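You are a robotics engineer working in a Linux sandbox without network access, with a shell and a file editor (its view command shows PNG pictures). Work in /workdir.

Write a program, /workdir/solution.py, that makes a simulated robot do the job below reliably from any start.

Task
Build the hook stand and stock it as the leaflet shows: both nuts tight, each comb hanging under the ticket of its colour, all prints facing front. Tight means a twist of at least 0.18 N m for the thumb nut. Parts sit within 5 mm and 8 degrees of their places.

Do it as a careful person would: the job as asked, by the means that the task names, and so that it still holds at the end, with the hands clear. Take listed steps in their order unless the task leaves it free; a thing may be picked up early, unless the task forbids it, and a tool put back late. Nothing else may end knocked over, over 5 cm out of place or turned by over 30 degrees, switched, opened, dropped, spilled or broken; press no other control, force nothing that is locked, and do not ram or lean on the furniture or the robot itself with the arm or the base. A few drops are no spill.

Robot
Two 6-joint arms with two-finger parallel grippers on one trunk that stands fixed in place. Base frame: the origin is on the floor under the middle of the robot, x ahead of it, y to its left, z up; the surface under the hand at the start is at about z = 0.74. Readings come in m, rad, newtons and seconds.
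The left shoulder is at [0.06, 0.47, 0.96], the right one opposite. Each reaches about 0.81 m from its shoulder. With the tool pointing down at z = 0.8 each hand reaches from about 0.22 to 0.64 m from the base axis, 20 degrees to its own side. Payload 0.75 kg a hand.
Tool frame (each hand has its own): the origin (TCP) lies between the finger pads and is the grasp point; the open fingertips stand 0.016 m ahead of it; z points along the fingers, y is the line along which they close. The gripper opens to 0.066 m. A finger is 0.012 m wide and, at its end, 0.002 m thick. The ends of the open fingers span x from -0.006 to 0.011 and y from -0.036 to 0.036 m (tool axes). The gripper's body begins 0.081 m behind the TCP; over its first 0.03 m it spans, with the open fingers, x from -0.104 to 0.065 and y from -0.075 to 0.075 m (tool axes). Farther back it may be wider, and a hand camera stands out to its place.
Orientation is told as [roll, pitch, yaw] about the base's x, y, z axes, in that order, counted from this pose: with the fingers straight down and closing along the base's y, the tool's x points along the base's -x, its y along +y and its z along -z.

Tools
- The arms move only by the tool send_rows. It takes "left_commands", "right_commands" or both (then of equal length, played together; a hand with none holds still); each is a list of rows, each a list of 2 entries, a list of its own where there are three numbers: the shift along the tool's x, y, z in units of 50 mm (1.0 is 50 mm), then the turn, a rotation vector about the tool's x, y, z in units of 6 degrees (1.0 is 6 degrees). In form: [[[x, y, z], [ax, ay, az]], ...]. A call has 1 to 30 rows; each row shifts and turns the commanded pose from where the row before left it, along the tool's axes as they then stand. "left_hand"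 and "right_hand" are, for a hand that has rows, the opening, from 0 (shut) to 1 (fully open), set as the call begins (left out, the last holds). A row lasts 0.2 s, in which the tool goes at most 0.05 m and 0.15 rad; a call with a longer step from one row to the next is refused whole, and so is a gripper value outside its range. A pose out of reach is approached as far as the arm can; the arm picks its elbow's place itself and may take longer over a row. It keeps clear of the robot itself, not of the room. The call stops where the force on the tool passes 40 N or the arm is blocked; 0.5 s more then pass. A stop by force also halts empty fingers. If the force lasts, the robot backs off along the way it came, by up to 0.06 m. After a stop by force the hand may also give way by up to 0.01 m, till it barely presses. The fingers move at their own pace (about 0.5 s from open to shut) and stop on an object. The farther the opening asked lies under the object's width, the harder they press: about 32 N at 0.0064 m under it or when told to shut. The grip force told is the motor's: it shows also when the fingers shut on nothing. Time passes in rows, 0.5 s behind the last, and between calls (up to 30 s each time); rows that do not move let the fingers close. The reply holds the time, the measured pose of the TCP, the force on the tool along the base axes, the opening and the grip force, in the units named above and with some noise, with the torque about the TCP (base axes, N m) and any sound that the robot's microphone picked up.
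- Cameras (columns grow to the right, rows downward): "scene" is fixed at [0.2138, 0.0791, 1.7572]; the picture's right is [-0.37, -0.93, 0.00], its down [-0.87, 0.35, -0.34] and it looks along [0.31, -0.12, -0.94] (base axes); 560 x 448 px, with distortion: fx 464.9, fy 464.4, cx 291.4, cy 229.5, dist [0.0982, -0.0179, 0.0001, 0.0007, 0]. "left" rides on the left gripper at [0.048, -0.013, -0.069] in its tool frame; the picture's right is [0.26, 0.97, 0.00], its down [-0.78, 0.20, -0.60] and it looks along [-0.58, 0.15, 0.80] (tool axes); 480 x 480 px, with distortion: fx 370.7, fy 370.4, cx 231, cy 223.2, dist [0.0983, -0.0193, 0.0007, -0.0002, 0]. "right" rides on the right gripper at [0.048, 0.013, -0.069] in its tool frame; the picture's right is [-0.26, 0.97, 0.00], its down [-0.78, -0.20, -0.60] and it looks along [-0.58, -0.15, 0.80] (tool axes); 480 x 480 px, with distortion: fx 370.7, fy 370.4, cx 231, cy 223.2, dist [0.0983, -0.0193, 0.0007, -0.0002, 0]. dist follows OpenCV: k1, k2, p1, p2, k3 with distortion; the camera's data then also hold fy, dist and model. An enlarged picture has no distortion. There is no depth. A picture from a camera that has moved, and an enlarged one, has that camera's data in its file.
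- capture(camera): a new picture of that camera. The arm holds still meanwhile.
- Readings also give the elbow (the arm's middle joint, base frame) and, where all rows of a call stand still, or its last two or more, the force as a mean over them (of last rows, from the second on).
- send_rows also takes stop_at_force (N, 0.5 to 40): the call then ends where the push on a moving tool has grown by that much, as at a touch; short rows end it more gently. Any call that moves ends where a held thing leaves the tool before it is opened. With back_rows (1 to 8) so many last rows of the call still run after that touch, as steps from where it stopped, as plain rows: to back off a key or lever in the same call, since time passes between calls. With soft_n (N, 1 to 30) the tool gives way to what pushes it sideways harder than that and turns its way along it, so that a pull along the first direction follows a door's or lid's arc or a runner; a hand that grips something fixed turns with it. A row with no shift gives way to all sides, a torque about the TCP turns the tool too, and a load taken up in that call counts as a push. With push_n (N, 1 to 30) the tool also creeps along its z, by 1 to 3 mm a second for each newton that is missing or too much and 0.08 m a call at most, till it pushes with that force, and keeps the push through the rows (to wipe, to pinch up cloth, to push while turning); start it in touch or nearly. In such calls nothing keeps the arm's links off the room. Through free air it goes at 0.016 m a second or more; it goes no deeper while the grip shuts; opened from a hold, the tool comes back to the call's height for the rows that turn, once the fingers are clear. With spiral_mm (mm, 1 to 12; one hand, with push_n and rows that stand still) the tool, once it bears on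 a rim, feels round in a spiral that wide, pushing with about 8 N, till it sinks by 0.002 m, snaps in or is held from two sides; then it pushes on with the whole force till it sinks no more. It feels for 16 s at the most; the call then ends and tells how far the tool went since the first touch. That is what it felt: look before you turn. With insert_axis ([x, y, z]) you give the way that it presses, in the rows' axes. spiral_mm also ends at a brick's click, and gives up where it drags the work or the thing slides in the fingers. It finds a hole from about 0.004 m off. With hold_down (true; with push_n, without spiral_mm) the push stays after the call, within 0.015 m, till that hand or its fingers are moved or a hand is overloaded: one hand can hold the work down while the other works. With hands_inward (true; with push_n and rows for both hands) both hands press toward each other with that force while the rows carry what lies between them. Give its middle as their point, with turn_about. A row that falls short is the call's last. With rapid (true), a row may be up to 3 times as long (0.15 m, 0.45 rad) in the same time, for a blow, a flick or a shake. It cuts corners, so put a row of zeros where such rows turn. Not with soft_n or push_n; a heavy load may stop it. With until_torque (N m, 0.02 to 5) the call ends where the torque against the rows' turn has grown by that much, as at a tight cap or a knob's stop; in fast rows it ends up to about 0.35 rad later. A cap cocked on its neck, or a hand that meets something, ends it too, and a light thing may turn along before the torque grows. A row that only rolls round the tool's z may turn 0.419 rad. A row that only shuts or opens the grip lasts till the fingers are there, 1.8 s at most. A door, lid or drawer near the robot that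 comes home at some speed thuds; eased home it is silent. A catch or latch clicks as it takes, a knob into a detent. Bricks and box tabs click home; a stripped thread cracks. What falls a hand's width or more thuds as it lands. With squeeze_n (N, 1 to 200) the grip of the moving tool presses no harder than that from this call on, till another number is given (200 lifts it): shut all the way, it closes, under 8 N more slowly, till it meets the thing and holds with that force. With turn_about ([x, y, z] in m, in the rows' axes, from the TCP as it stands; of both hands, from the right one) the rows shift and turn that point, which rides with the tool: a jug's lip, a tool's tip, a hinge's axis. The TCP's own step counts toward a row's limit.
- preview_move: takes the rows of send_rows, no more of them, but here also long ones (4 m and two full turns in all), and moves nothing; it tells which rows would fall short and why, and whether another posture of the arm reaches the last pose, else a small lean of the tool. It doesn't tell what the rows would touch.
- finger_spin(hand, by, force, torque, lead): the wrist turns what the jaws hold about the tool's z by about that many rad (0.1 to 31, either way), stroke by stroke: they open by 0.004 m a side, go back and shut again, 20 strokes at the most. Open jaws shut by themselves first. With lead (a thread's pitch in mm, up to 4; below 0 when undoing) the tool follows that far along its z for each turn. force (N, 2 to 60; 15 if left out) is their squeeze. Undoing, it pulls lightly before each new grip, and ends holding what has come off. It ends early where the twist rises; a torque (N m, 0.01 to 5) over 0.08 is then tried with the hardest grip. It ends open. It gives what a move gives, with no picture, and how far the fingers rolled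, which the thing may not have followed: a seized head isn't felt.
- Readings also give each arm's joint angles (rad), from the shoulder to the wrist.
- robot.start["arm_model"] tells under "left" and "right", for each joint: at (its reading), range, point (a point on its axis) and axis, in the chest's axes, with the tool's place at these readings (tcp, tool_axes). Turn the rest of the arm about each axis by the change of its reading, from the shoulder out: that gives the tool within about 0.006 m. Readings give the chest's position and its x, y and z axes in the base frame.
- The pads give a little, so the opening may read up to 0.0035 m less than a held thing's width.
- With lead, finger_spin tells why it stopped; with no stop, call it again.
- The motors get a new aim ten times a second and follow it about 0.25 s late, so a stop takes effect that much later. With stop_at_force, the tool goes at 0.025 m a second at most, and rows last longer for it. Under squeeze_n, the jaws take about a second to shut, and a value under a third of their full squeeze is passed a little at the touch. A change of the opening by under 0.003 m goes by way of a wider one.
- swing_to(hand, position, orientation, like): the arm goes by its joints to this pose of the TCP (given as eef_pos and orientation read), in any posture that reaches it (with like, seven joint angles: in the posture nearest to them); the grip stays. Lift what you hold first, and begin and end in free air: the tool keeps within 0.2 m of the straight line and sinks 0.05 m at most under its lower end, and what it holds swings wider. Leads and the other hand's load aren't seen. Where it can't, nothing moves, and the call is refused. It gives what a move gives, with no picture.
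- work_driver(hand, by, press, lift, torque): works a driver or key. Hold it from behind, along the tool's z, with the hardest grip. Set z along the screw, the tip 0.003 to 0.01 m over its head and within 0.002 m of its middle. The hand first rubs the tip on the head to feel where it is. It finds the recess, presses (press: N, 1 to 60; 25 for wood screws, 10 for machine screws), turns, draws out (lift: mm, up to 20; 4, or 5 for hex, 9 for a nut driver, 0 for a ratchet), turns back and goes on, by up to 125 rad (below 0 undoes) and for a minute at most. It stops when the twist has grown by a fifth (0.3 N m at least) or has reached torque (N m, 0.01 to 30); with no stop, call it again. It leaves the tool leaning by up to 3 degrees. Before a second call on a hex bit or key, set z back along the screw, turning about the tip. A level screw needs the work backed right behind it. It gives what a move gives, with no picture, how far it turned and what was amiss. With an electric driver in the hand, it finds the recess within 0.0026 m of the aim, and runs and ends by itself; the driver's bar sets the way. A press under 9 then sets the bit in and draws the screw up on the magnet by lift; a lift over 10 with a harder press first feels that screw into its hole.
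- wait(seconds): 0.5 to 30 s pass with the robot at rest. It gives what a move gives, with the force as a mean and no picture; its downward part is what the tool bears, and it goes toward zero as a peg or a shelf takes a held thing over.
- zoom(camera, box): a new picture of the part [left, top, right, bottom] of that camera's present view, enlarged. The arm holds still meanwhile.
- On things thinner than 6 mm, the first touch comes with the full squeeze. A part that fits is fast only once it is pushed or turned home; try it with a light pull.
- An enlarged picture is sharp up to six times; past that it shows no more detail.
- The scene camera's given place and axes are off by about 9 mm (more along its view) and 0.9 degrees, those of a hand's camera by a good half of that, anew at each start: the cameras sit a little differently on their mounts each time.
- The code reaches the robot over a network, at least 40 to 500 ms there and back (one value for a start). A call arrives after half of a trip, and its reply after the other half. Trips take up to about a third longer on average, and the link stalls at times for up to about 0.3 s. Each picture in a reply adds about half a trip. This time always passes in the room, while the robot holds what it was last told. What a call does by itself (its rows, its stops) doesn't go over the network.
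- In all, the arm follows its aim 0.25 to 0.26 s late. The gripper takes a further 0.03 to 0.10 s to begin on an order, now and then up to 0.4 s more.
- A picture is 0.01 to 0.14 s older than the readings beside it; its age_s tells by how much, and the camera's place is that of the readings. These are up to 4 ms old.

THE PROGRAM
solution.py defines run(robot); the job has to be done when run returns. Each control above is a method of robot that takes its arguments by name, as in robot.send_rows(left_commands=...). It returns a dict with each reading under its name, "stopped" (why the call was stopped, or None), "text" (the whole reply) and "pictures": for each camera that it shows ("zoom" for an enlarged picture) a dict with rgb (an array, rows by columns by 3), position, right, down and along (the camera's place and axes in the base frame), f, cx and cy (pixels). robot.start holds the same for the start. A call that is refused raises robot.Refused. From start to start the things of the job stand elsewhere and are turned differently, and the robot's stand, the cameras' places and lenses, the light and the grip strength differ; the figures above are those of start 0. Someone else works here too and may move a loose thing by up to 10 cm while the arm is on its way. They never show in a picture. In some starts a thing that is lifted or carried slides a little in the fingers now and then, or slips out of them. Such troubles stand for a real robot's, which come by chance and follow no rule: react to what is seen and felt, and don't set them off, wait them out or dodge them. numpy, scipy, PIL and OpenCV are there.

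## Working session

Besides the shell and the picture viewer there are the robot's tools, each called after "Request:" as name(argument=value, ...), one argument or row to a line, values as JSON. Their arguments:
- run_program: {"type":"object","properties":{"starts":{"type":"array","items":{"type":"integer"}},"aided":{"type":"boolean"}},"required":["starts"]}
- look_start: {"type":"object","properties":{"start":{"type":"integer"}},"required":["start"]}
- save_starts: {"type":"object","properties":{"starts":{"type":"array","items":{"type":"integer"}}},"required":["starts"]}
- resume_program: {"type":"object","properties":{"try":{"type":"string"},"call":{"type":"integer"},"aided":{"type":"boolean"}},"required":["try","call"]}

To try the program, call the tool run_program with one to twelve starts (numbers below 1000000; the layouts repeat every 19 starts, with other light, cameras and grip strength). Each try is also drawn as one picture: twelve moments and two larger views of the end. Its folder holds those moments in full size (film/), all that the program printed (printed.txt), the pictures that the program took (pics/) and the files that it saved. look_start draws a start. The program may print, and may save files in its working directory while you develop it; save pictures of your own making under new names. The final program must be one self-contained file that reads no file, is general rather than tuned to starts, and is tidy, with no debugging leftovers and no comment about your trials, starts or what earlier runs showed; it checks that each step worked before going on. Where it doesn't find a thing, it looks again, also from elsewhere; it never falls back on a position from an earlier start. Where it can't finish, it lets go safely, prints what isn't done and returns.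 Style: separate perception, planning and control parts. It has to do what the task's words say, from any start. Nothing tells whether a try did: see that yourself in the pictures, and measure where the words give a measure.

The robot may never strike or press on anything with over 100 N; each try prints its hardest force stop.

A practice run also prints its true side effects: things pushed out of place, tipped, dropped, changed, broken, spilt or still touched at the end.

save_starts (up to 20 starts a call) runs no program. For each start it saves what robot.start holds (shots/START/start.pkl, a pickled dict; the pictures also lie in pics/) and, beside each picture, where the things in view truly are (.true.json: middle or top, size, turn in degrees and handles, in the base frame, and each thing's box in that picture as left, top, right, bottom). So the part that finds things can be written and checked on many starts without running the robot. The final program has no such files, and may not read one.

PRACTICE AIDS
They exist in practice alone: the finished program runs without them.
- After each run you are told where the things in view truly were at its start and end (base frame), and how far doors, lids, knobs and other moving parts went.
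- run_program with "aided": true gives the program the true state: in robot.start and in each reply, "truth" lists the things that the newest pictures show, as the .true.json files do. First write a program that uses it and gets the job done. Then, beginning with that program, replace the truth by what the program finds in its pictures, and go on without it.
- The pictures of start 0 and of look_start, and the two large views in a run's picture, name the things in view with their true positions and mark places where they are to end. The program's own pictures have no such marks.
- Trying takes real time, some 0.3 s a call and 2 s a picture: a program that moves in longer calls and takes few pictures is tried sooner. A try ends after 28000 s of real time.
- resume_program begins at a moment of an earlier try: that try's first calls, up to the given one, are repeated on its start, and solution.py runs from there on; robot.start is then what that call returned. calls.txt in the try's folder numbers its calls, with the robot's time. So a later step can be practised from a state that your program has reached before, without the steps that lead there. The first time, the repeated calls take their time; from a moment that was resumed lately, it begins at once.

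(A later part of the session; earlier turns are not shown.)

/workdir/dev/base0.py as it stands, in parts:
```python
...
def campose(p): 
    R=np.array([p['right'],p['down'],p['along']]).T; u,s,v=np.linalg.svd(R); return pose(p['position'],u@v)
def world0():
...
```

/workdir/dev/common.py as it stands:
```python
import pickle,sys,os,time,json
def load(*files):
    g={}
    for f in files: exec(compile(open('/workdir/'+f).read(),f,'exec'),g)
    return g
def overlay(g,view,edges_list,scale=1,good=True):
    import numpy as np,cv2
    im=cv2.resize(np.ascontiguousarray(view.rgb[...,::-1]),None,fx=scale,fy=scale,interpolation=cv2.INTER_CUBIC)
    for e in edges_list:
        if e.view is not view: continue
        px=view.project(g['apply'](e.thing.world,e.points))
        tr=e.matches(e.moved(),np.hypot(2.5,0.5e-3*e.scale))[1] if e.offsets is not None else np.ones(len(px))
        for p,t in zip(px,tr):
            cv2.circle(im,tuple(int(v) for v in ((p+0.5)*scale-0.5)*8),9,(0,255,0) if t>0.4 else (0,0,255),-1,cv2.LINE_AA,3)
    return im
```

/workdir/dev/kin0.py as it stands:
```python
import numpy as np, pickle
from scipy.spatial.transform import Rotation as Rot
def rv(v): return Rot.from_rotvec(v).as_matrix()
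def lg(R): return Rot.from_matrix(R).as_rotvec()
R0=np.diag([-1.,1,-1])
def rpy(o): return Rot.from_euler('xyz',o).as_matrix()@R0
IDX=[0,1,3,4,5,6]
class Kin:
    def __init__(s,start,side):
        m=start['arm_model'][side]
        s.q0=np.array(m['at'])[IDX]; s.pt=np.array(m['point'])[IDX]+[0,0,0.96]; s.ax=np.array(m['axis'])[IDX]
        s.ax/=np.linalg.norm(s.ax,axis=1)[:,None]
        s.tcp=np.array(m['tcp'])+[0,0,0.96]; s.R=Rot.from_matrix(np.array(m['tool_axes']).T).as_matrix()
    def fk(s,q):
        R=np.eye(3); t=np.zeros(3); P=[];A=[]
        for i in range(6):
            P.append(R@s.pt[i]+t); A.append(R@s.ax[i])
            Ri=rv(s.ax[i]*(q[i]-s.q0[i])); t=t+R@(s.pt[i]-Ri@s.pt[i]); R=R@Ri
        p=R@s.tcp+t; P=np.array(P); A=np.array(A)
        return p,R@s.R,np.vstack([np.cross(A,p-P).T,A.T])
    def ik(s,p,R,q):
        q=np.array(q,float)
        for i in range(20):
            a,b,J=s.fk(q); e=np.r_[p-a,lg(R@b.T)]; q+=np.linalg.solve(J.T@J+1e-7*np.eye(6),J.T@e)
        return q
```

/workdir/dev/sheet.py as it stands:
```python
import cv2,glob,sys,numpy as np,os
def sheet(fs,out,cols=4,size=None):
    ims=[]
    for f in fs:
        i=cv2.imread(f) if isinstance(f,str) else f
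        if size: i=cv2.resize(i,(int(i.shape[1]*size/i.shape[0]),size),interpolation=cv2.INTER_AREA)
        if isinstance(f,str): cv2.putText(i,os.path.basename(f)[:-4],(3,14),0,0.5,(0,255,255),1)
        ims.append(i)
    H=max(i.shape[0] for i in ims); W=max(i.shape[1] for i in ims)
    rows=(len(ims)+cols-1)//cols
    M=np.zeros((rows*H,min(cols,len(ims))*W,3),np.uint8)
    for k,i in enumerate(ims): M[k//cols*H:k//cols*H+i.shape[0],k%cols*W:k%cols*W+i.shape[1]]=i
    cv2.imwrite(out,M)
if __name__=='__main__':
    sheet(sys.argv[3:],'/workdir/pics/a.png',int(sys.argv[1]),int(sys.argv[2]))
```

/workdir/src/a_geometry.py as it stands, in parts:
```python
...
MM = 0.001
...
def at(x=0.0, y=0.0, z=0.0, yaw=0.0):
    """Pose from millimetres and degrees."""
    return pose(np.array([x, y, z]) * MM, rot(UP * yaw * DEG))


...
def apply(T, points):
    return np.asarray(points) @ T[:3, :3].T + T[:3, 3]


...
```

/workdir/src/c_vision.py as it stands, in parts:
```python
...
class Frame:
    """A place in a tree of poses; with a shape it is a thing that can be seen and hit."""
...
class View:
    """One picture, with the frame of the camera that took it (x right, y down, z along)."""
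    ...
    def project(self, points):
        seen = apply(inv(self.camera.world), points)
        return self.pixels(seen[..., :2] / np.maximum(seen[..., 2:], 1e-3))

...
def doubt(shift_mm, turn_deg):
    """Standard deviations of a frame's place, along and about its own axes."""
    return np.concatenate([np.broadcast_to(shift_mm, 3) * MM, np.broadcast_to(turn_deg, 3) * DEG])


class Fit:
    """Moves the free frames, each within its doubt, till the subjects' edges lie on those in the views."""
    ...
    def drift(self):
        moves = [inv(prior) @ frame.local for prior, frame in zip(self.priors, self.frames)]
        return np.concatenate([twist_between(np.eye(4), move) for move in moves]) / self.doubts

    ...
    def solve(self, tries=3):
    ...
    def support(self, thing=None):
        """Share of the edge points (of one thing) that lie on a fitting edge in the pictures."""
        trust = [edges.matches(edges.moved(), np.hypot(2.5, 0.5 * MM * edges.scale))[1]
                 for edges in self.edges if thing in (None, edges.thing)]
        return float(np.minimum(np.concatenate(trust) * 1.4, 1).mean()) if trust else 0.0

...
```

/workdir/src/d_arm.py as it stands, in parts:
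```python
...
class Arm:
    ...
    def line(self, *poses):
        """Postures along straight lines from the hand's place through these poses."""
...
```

```bash
cd /workdir; cat > dev/room.py <<'E'
from base0 import *
OFF=[(0,0),(-.1,-.1),(0,0),(0,-.1),(-.1,.05),(-.05,0),(-.1,0),(-.05,0),(-.05,.1),(-.1,.05),(-.05,.1),(-.05,0),(0,.05),(-.05,.05),(-.05,.1),(0,-.05),(-.05,-.1),(-.05,0),(-.05,.05)]
def cam(s):
    st=pickle.load(open(f'shots/{s}/start.pkl','rb')); W=world0(); W['table'].local=at(470+OFF[s][0]*1e3,OFF[s][1]*1e3,740); del W['base'],W['bar']
    p=st['pictures']['scene']; c=Frame('c',campose(p)); v=View(p,c)
    f=Fit([v],[w for k,w in W.items() if k!='table'],list(W.values()),{c:doubt((6,6,9),.7)}).solve(3)
    return v,W,f
def ortho(v,kit,z,x=(-450,600),y=(-800,900),res=2):
    X,Y=np.meshgrid(np.arange(x[1],x[0],-res),np.arange(y[1],y[0],-res),indexing='ij')
    P=apply(kit,np.stack([X,Y,0*X+z],-1)*MM); im=cv2.remap(v.rgb,v.project(P).astype(np.float32),None,cv2.INTER_LINEAR)[...,::-1].copy()
    for a in range(-800,900,100):
        cv2.line(im,((y[1]-a)//res,0),((y[1]-a)//res,2000),(0,0,255) if a==0 else (0,200,200),1); cv2.line(im,(0,(x[1]-a)//res),(2000,(x[1]-a)//res),(0,0,255) if a==0 else (0,200,200),1)
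    return im
if __name__=='__main__':
    ims=[]
    for s in (0,1,10,16):
        v,W,f=cam(s); print(s,f.support(),f.drift()); ims.append(ortho(v,W['table'].world,0))
    sheet(ims,'pics/a.png',2)
E
rm -f pics/a.png; python3 dev/room.py
```

```text
0 0.6241238463581122 [-0.71 -0.41 -0.39 -0.22 -0.05  0.85]
1 0.7085868439904505 [ 0.31  0.76  0.43  1.1   0.52 -0.64]
10 0.5915008241456284 [-0.4  -0.1   1.21 -0.29 -0.46  0.75]
16 0.7535177812281197 [ 0.63  1.77  0.31 -1.13  0.82  0.16]
```

View /workdir/pics/a.png

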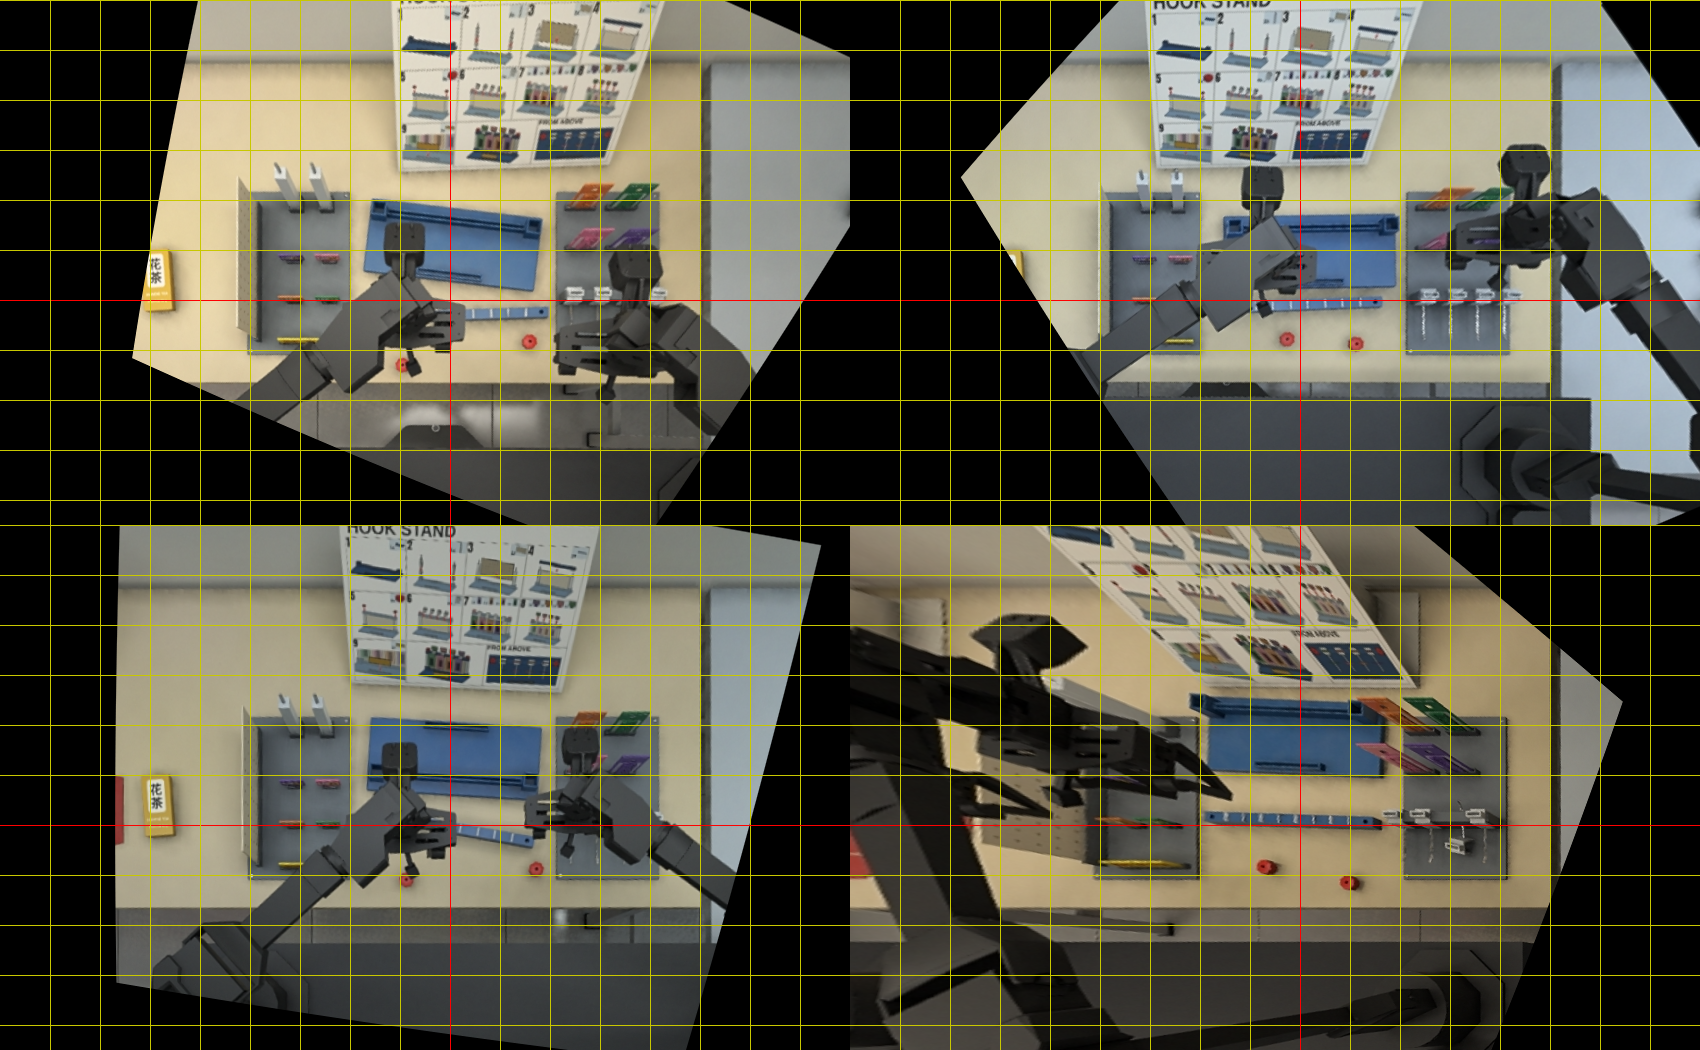

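```bash
cd /workdir; cat exp/e3.py; ls runs/006_start0/pics/*.png | wc -l; rm -f pics/a.png; python3 dev/sheet.py 6 300 $(ls runs/006_start0/pics/*.png | head -36)
```

```text
def run(robot):
    log=[]
    L=Arm(robot,'left',log); R=Arm(robot,'right',log)
    R.go([0.22,-0.44,1.05],deg(0,0,0))
    for w in (1,0.6,0.3,0.1,0):
        L.go([0.42,0.25,1.0],deg(0,0,0),grip=w,still=4); L.pic()
    L.pic(box=[150,50,310,210])
    def scene(a):
        pc=robot.start['pictures']['scene']; p,Rm=a.meas(); v=p-0.09*Rm[:,2]-pc['position']
        u=pc['cx']+pc['f']*(v@pc['right'])/(v@pc['along']); w=pc['cy']+pc['f']*(v@pc['down'])/(v@pc['along'])
        a.pic('scene',[int(u-110),int(w-88),int(u+110),int(w+88)])
    Rh=deg(0,-90,0); Rh=rv([0,0,np.radians(-50)])@Rh
    for k,g in ((0,1),(90,1),(180,1),(180,0),(90,0)):
        L.go([0.45,0.0,1.05],Rh@rv([0,0,np.radians(k)]),grip=g,still=4); scene(L); print(L.r['text'][:200])
    pickle.dump(log,open('log.pkl','wb'))
14
```

View /workdir/pics/a.png

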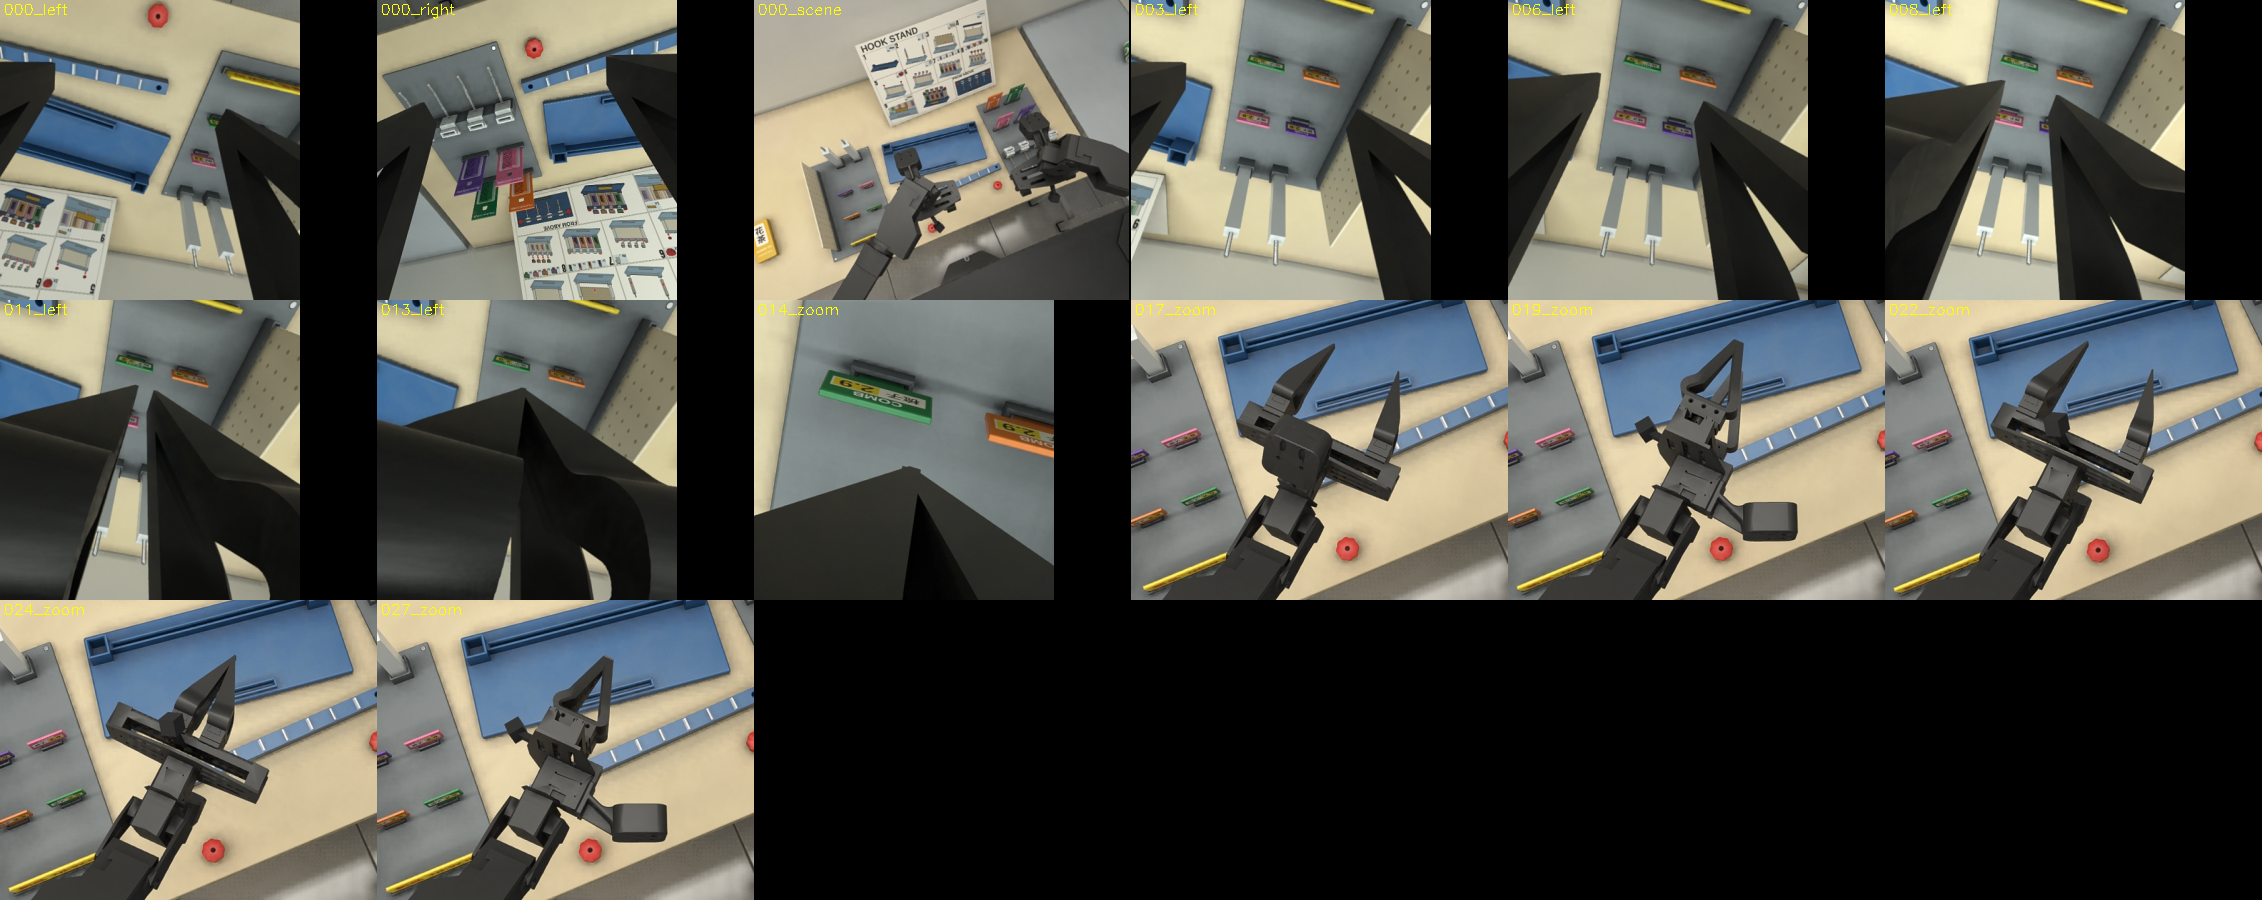

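```bash
cd /workdir && ls -la . src dev exp runs && wc -l src/*.py && cat src/a_geometry.py src/b_parts.py
```

```text
.:
total 84
drwxr-xr-x  9 agent agent  4096 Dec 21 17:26 .
drwxr-xr-x 22 root  root   4096 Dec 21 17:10 ..
drwxr-xr-x  2 agent agent  4096 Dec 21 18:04 dev
drwxr-xr-x  2 agent agent  4096 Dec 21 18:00 exp
drwxr-xr-x  2 agent agent  4096 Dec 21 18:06 pics
drwxr-xr-x 14 agent agent  4096 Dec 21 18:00 runs
drwxr-xr-x 21 agent agent  4096 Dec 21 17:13 shots
-rw-r--r--  1 agent agent 45777 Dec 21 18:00 solution.py
drwxr-xr-x  2 agent agent  4096 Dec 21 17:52 src
drwxr-xr-x  3 agent agent  4096 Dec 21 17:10 start0

dev:
total 14388
drwxr-xr-x 2 agent agent     4096 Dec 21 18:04 .
drwxr-xr-x 9 agent agent     4096 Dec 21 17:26 ..
-rw-r--r-- 1 agent agent     1728 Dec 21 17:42 an4.py
-rw-r--r-- 1 agent agent      425 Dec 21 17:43 an4b.py
-rw-r--r-- 1 agent agent     2034 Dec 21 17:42 base0.py
-rw-r--r-- 1 agent agent      740 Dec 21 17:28 common.py
-rw-r--r-- 1 agent agent     1180 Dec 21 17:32 grip1.py
-rw-r--r-- 1 agent agent     3563 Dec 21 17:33 grip2.py
-rw-r--r-- 1 agent agent 14516330 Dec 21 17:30 ims.pkl
-rw-r--r-- 1 agent agent     1142 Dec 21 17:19 kin0.py
-rw-r--r-- 1 agent agent     1692 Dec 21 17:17 lib0.py
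-rw-r--r-- 1 agent agent     9706 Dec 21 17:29 m1.pkl
-rw-r--r-- 1 agent agent    11035 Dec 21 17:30 m2.pkl
-rw-r--r-- 1 agent agent     2491 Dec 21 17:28 measure.py
-rw-r--r-- 1 agent agent     3421 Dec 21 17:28 measure2.py
-rw-r--r-- 1 agent agent     1180 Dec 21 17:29 measure3.py
-rw-r--r-- 1 agent agent     4075 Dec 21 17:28 pparts.py
-rw-r--r-- 1 agent agent   116131 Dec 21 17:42 rec4.pkl
-rw-r--r-- 1 agent agent     1244 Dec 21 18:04 room.py
-rw-r--r-- 1 agent agent      278 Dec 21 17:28 scene0.pkl
-rw-r--r-- 1 agent agent      752 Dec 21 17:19 sheet.py

exp:
total 36
drwxr-xr-x 2 agent agent 4096 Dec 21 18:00 .
drwxr-xr-x 9 agent agent 4096 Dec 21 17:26 ..
-rw-r--r-- 1 agent agent 1936 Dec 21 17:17 e1.py
-rw-r--r-- 1 agent agent 2425 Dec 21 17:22 e2.py
-rw-r--r-- 1 agent agent  793 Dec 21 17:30 e3.py
-rw-r--r-- 1 agent agent 1328 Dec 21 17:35 e4.py
-rw-r--r-- 1 agent agent 2096 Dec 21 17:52 e5.py
-rw-r--r-- 1 agent agent 1737 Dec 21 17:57 e6.py
-rw-r--r-- 1 agent agent 1141 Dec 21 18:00 e7.py

runs:
total 56
drwxr-xr-x 14 agent agent 4096 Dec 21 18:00 .
drwxr-xr-x  9 agent agent 4096 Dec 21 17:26 ..
drwxr-xr-x  4 agent agent 4096 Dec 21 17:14 002_start0
drwxr-xr-x  4 agent agent 4096 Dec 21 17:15 003_start0
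drwxr-xr-x  4 agent agent 4096 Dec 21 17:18 004_start0
drwxr-xr-x  4 agent agent 4096 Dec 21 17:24 005_start0
drwxr-xr-x  4 agent agent 4096 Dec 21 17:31 006_start0
drwxr-xr-x  4 agent agent 4096 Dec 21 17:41 007_start0
drwxr-xr-x  4 agent agent 4096 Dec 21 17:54 008_start1
drwxr-xr-x  4 agent agent 4096 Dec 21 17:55 008_start13
drwxr-xr-x  4 agent agent 4096 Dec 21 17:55 008_start8
drwxr-xr-x  4 agent agent 4096 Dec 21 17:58 009_start8
drwxr-xr-x  4 agent agent 4096 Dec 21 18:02 010_start1
drwxr-xr-x  4 agent agent 4096 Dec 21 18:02 010_start8

src:
total 56
drwxr-xr-x 2 agent agent  4096 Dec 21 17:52 .
drwxr-xr-x 9 agent agent  4096 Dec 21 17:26 ..
-rw-r--r-- 1 agent agent  7380 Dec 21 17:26 a_geometry.py
-rw-r--r-- 1 agent agent  6645 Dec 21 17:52 b_parts.py
-rw-r--r-- 1 agent agent 18846 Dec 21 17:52 c_vision.py
-rw-r--r-- 1 agent agent 11765 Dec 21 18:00 d_arm.py
  193 src/a_geometry.py
  129 src/b_parts.py
  362 src/c_vision.py
  224 src/d_arm.py
  908 total
import itertools

import cv2
import numpy as np
from scipy.spatial import ConvexHull

MM = 0.001
DEG = np.pi / 180
UP = np.array([0.0, 0.0, 1.0])


# ======================================================================================
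# Geometry: poses are 4 x 4 matrices, twists are (shift, rotation vector)
# ======================================================================================

def rot(vector):
    return cv2.Rodrigues(np.asarray(vector, float))[0]


def rotvec(matrix):
    """Rotation vector of a rotation matrix, exact also for very small turns."""
    skew = np.array([matrix[2, 1] - matrix[1, 2], matrix[0, 2] - matrix[2, 0], matrix[1, 0] - matrix[0, 1]]) / 2
    sine, cosine = np.linalg.norm(skew), (np.trace(matrix) - 1) / 2
    if cosine < -0.99:
        return cv2.Rodrigues(np.ascontiguousarray(matrix))[0].ravel()
    return skew * (np.arctan2(sine, cosine) / sine if sine > 1e-9 else 1.0)


def pose(position=(0, 0, 0), rotation=None):
    result = np.eye(4)
    result[:3, 3] = position
    if rotation is not None:
        result[:3, :3] = rotation
    return result


def at(x=0.0, y=0.0, z=0.0, yaw=0.0):
    """Pose from millimetres and degrees."""
    return pose(np.array([x, y, z]) * MM, rot(UP * yaw * DEG))


def inv(T):
    return pose(-T[:3, :3].T @ T[:3, 3], T[:3, :3].T)


def apply(T, points):
    return np.asarray(points) @ T[:3, :3].T + T[:3, 3]


def shifted(T, shift):
    return pose(T[:3, 3] + shift, T[:3, :3])


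def twisted(T, twist):
    """T shifted, and turned about its own origin, along the axes of its parent."""
    return pose(T[:3, 3] + twist[:3], rot(twist[3:]) @ T[:3, :3])


def twist_between(start, end):
    return np.concatenate([end[:3, 3] - start[:3, 3], rotvec(end[:3, :3] @ start[:3, :3].T)])


def gap_between(start, end):
    """Distance and angle between two poses."""
    twist = twist_between(start, end)
    return np.linalg.norm(twist[:3]), np.linalg.norm(twist[3:])


def yaw_of(T):
    return np.arctan2(T[1, 0] - T[0, 1], T[0, 0] + T[1, 1])


def tilt_of(T):
    return np.arccos(np.clip(T[2, 2], -1, 1))


def wrap(angle):
    return (angle + np.pi) % (2 * np.pi) - np.pi


def unit(vector):
    vector = np.asarray(vector, float)
    return vector / np.maximum(np.linalg.norm(vector, axis=-1, keepdims=True), 1e-12)


def cross(a, b):
    return a[..., [1, 2, 0]] * b[..., [2, 0, 1]] - a[..., [2, 0, 1]] * b[..., [1, 2, 0]]


class Solid:
    """A convex piece of a thing, from its corners in millimetres."""

    def __init__(self, corners, colour, smooth=False, edges=True, hollow=None):
        self.corners = np.asarray(corners, float) * MM
        self.colour, self.smooth, self.has_edges, self.hollow = colour, smooth, edges, hollow

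    def faces_and_edges(self):
        hull = ConvexHull(self.corners)
        planes, face_of = [], []
        for equation in hull.equations:
            same = [i for i, plane in enumerate(planes) if np.abs(plane - equation).max() < 1e-6]
            face_of.append(same[0] if same else len(planes))
            if not same:
                planes.append(equation)
        edges = []
        for i, (triangle, neighbours) in enumerate(zip(hull.simplices, hull.neighbors)):
            for k, j in enumerate(neighbours):
                if j > i and face_of[i] != face_of[j]:
                    edges.append((triangle[(k + 1) % 3], triangle[(k + 2) % 3], face_of[i], face_of[j]))
        return np.array(planes), edges


class Shape:
    """A rigid thing made of convex solids, with the edges that a camera can see on it."""
    FACES = 14

    def __init__(self, solids, rings=()):
        self.solids = solids
        self.corners = np.vstack([solid.corners for solid in solids] + [ring[0] * MM for ring in rings])
        self.planes = np.tile([0.0, 0.0, 0.0, -1.0], (len(solids), self.FACES, 1))
        self.colours = np.zeros((len(solids), self.FACES, 3))
        self.hulls = np.zeros((len(solids), 8, 3))
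        ends, normals, outline, paint = [], [], [], []
        first = 0
        for i, solid in enumerate(solids):
            planes, edges = solid.faces_and_edges()
            self.planes[i, :len(planes)] = planes
            self.colours[i] = solid.colour
            self.hulls[i] = list(itertools.product(*zip(solid.corners.min(0), solid.corners.max(0))))
            if solid.hollow is not None:
                self.colours[i, :len(planes)][planes[:, :3] @ solid.hollow > 0.99] *= 0.55
            for a, b, f, g in edges if solid.has_edges else ():
                ends.append((first + a, first + b))
                normals.append((planes[f, :3], planes[g, :3]))
                outline.append(solid.smooth and planes[f, :3] @ planes[g, :3] > 0.6)
                paint.append(np.zeros(3))
            first += len(solid.corners)
        for corners, normal, inner_colour in rings:
            for k in range(len(corners)):
                ends.append((first + k, first + (k + 1) % len(corners)))
                normals.append((normal, normal))
                outline.append(False)
                paint.append(inner_colour)
            first += len(corners)
        self.ends = np.array(ends, int).reshape(-1, 2)
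        self.normals = np.array(normals, float).reshape(-1, 2, 3)
        self.outline_only = np.array(outline, bool)
        self.paint = np.array(paint, float).reshape(-1, 3)
        self.low, self.high = self.corners.min(0), self.corners.max(0)
        self.middle = (self.low + self.high) / 2
        self.radius = np.linalg.norm(self.high - self.low) / 2
        self.bounds = np.array(list(itertools.product(*zip(self.low, self.high))))


def box(x, y, z, colour, **options):
    return Solid(list(itertools.product(x, y, z)), colour, **options)


def span(half, middle=0.0):
    return middle - half, middle + half


def prism(section, axis, extent, colour, **options):
    """A convex section, given in the two other coordinates, drawn out along an axis."""
    return Solid([np.insert(np.array(point, float), axis, end) for point in section for end in extent],
                 colour, **options)


def circle(radius, middle=(0.0, 0.0, 0.0), count=12):
    angles = (np.arange(count) + 0.5) * 2 * np.pi / count
    return np.column_stack([np.cos(angles), np.sin(angles), 0 * angles]) * radius * (1 + 1.6 / count ** 2) + middle


def rod(start, end, radius, colour, **options):
    axis = unit(np.subtract(end, start))
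    across = unit(np.cross(axis, [0.0, 1.0, 0.0]))
    ring = circle(radius) @ np.array([across, np.cross(axis, across), axis])
    return Solid(np.vstack([ring + start, ring + end]), colour, smooth=True, **options)


def pocket(middle, half, wall, z, lead, colour, ends=True):
    """Four mitred walls round a rectangular hole whose mouth is chamfered by lead (width, depth)."""
    section = [(0, z[0]), (wall, z[0]), (wall, z[1]), (lead[0], z[1]), (0, z[1] - lead[1])]
    walls = []
    for axis, side in itertools.product((0, 1) if ends else (0,), (-1, 1)):
        corners = []
        for (out, height), end in itertools.product(section, (-1, 1)):
            corner = [0.0, 0.0, height]
            corner[axis] = middle[axis] + side * (half[axis] + out)
            corner[1 - axis] = middle[1 - axis] + end * (half[1 - axis] + out * ends)
            corners.append(corner)
        walls.append(Solid(corners, colour, hollow=-side * np.eye(3)[axis]))
    return walls


# ======================================================================================
# The kit and the grippers, in millimetres. A part's x points to the stand's back, z up.
# ======================================================================================

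TABLE_HEIGHT = 0.74
ROOM_GREY = np.array([150.0, 148.0, 138.0])
BLUE, STEEL, WHITE, WIRE = (62, 108, 160), (200, 203, 200), (195, 198, 194), (210, 208, 200)
HOLDER, MAT, WOOD, BOARD = (78, 80, 80), (100, 106, 108), (205, 190, 150), (250, 228, 180)
YELLOW, RED, BLACK, PAPER = (235, 205, 40), (195, 48, 42), (46, 46, 43), (235, 232, 220)
COLOURS = {"green": (25, 125, 65), "pink": (215, 105, 150), "orange": (225, 120, 45), "purple": (115, 65, 170)}

PLATE_TOP, SOCKET_TOP, GROOVE_TOP, SLOT_TOP = 14.0, 44.0, 31.6, 23.9
POST_X, POST_Y, SLOT_X = 42.8, 150.0, -61.2
POST_LENGTH, STUD_TOP, BAR_HEIGHT, NUT_HEIGHT = 135.0, 166.0, 20.0, 16.6
SEATS = dict(zip(COLOURS, (102.0, 34.0, -34.0, -102.0)))
RIBS = (-120, -84, -52, -16, 16, 52, 84, 120)
HOOK_FLOOR, HOOK_TOP, HOOK_LEG = 2.0, 13.1, 26.9
WIRE_Z, WIRE_BEND, WIRE_TIP = -18.8, -70.0, (-83.5, 0.0, -14.3)
CARD_HEIGHT, HOLE_LOW, HOLE_TOP = 110.0, 86.2, 96.2
MAT_TOP, RAIL_X, RAIL_TOP = 6.0, -0.3, 46.1

# Places in the kit's frame, which lies on the table between the two mats.
UPRIGHT_HOLDERS = ((185, 245), (185, 305))
TICKET_HOLDERS = ((-5, 240), (75, 240), (-5, 310), (75, 310))
COMB_HOLDERS = ((179.8, -335), (99.8, -255), (179.8, -255), (99.8, -335))
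HOOK_HOLDERS = (-233, -285, -337, -389)
PANEL_HOLDER, SIGN_HOLDER = (50, 380), (-85, 275)


def base_shape():
    plate = Solid([(x * (72.5 - cut), y * (170 - cut), z) for x in (-1, 1) for y in (-1, 1)
                   for cut, z in ((0.6, 2.5), (0, 3.1), (0, PLATE_TOP - 1.2), (1.2, PLATE_TOP))], BLUE)
    solids = [plate]
    for y in (POST_Y, -POST_Y):
        solids += pocket((POST_X, y), (10.45, 10.45), 3.8, (PLATE_TOP, SOCKET_TOP), (1.3, 2.4), BLUE)
    solids += pocket((POST_X, 0), (2.05, 135.7), 3.8, (PLATE_TOP, GROOVE_TOP), (1.2, 2.4), BLUE, ends=False)
    return Shape(solids + pocket((SLOT_X, 0), (2.4, 60.5), 3.9, (PLATE_TOP, SLOT_TOP), (1.4, 2.2), BLUE))


def bar_shape():
    ribs = [prism([(y - 1.5, 20), (y + 1.5, 20), (y + 1.5, 21.2), (y + 0.4, 23), (y - 0.4, 23), (y - 1.5, 21.2)],
                  0, span(9), STEEL) for y in RIBS]
    holes = [(circle(4.4, (0, y, BAR_HEIGHT))[::-1], UP, (30, 45, 60)) for y in (POST_Y, -POST_Y)]
    return Shape([box(span(9.9), span(164), (0, BAR_HEIGHT), BLUE)] + ribs, holes)


def nut_shape():
    angles = np.arange(8) * np.pi / 4
    grip = prism(np.column_stack([np.cos(angles), np.sin(angles)]) * 14.5, 2, (4.6, NUT_HEIGHT), RED, smooth=True)
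    return Shape([grip, rod((0, 0, 0), (0, 0, 4.6), 8, RED)],
                 [(circle(3.5, (0, 0, NUT_HEIGHT), 8)[::-1], UP, (60, 15, 12))])


def hook_shape():
    legs = [prism([(side * 13.4, 0), (side * 10.4, 0), (side * 10.4, 3 - drop), (side * 12.4, -drop),
                   (side * 13.4, -drop)], 1, span(14), WHITE) for side, drop in ((-1, HOOK_LEG), (1, 12))]
    wire = [rod((-13.4, 0, WIRE_Z), (WIRE_BEND, 0, WIRE_Z), 1.9, WIRE), rod((WIRE_BEND, 0, WIRE_Z), WIRE_TIP, 1.9, WIRE)]
    return Shape([box(span(13.4), span(14), (0, HOOK_FLOOR), WHITE)] + legs + wire
                 + pocket((0, 0), (1.9, 10.4), 3.4, (HOOK_FLOOR, HOOK_TOP), (1.25, 2.15), WHITE))


def comb_shape(colour):
    card, knee = span(1.15), HOLE_TOP - 3.5
    solids = [box(card, span(26), (0, HOLE_LOW), colour), box(card, span(26), (HOLE_TOP, CARD_HEIGHT), colour),
              box((-5, -1.15), span(15), (12, 78), colour, edges=False)]
    for side in (-1, 1):
        solids.append(box(card, (side * 5.5, side * 26), (HOLE_LOW, knee), colour))
        solids.append(prism([(side * 26, knee), (side * 5.5, knee), (side * 2, HOLE_TOP), (side * 26, HOLE_TOP)],
                            0, card, colour))
    return Shape(solids)


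def ticket_shape(colour):
    return Shape([box(span(1.4), span(23), (13.7, 41), colour), box(span(1.4), span(10), (0, 13.7), colour)])


def holder(middle, half, wall, top):
    return pocket(middle, half, wall, (MAT_TOP, top), (0.01, 0.01), HOLDER)


def left_mat_shape():
    solids = [box((-110, 214.2), (200.3, 405), (0, MAT_TOP), MAT)]
    for middle in UPRIGHT_HOLDERS:
        solids += holder(middle, (11.2, 11.2), 2.8, 26)
    for middle in TICKET_HOLDERS:
        solids += holder(middle, (2.2, 11.2), 2.7, 16.1)
    return Shape(solids + holder(SIGN_HOLDER, (2.4, 61), 2.9, 15.8) + holder(PANEL_HOLDER, (132.2, 1.9), 2.8, 32))


def right_mat_shape():
    solids = [box((-110, 214.2), (-414.7, -210.4), (0, MAT_TOP), MAT),
              box(span(9.5, RAIL_X), (-406.6, -215.3), (MAT_TOP, RAIL_TOP - 0.6), HOLDER)]
    for middle in COMB_HOLDERS:
        solids += holder(middle, (1.8, 27.2), 2.7, 21.2)
    return Shape(solids)


def finger_shape(side):
    """One finger in the tool's axes, with its tip's inner face at y = 0."""
    blade = Solid([(x, side * y, 16) for x in (-1.3, 8.7) for y in (-0.1, 1.3)]
                  + [(x, side * y, -28) for x in (-17.2, 17.4) for y in (4.4, 21.1)], BLACK)
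    root = Solid([(x, side * y, -28) for x in (-17.2, 17.4) for y in (4.4, 21.1)]
                 + [(x, side * y, z) for x, z in ((27, -38), (27, -70), (-26, -70), (-26, -50)) for y in (5.5, 26)],
                 BLACK, edges=False)
    return Shape([blade, root])


def hand_shape(side):
    plain = {"colour": BLACK, "edges": False}
    return Shape([box((-20, 30), span(76), (-102, -68), **plain), box((-36, 22), span(22), (-135, -80), **plain),
                  box((-108, -36), span(23), (-138, -86), **plain), box(span(33), span(33), (-215, -135), **plain),
                  box((41, 66), span(13, -side * 16), (-94, -69), **plain)])


SHAPES = {
    "base": base_shape(), "bar": bar_shape(), "nut": nut_shape(), "hook": hook_shape(),
    "upright": Shape([box(span(9.95), span(9.95), (0, POST_LENGTH), STEEL),
                      rod((0, 0, POST_LENGTH), (0, 0, STUD_TOP - 1), 2.9, WIRE)]),
    "panel": Shape([box(span(1.5), span(131), (0, 132), BOARD)]),
    "sign": Shape([box(span(2), span(60), (0, 35.8), YELLOW)]),
    **{f"{name} comb": comb_shape(colour) for name, colour in COLOURS.items()},
    **{f"{name} ticket": ticket_shape(colour) for name, colour in COLOURS.items()},
    "left mat": left_mat_shape(), "right mat": right_mat_shape(),
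    "upper arm": Shape([box((-85, 30), span(35), (-30, 335), BLACK, edges=False)]),
    "forearm": Shape([box(span(30), span(38), (-30, 330), BLACK, edges=False)]),
    "table": Shape([box((-180, 470), (-500, 1200), (-30, 0), WOOD, edges=False)]),
}
```

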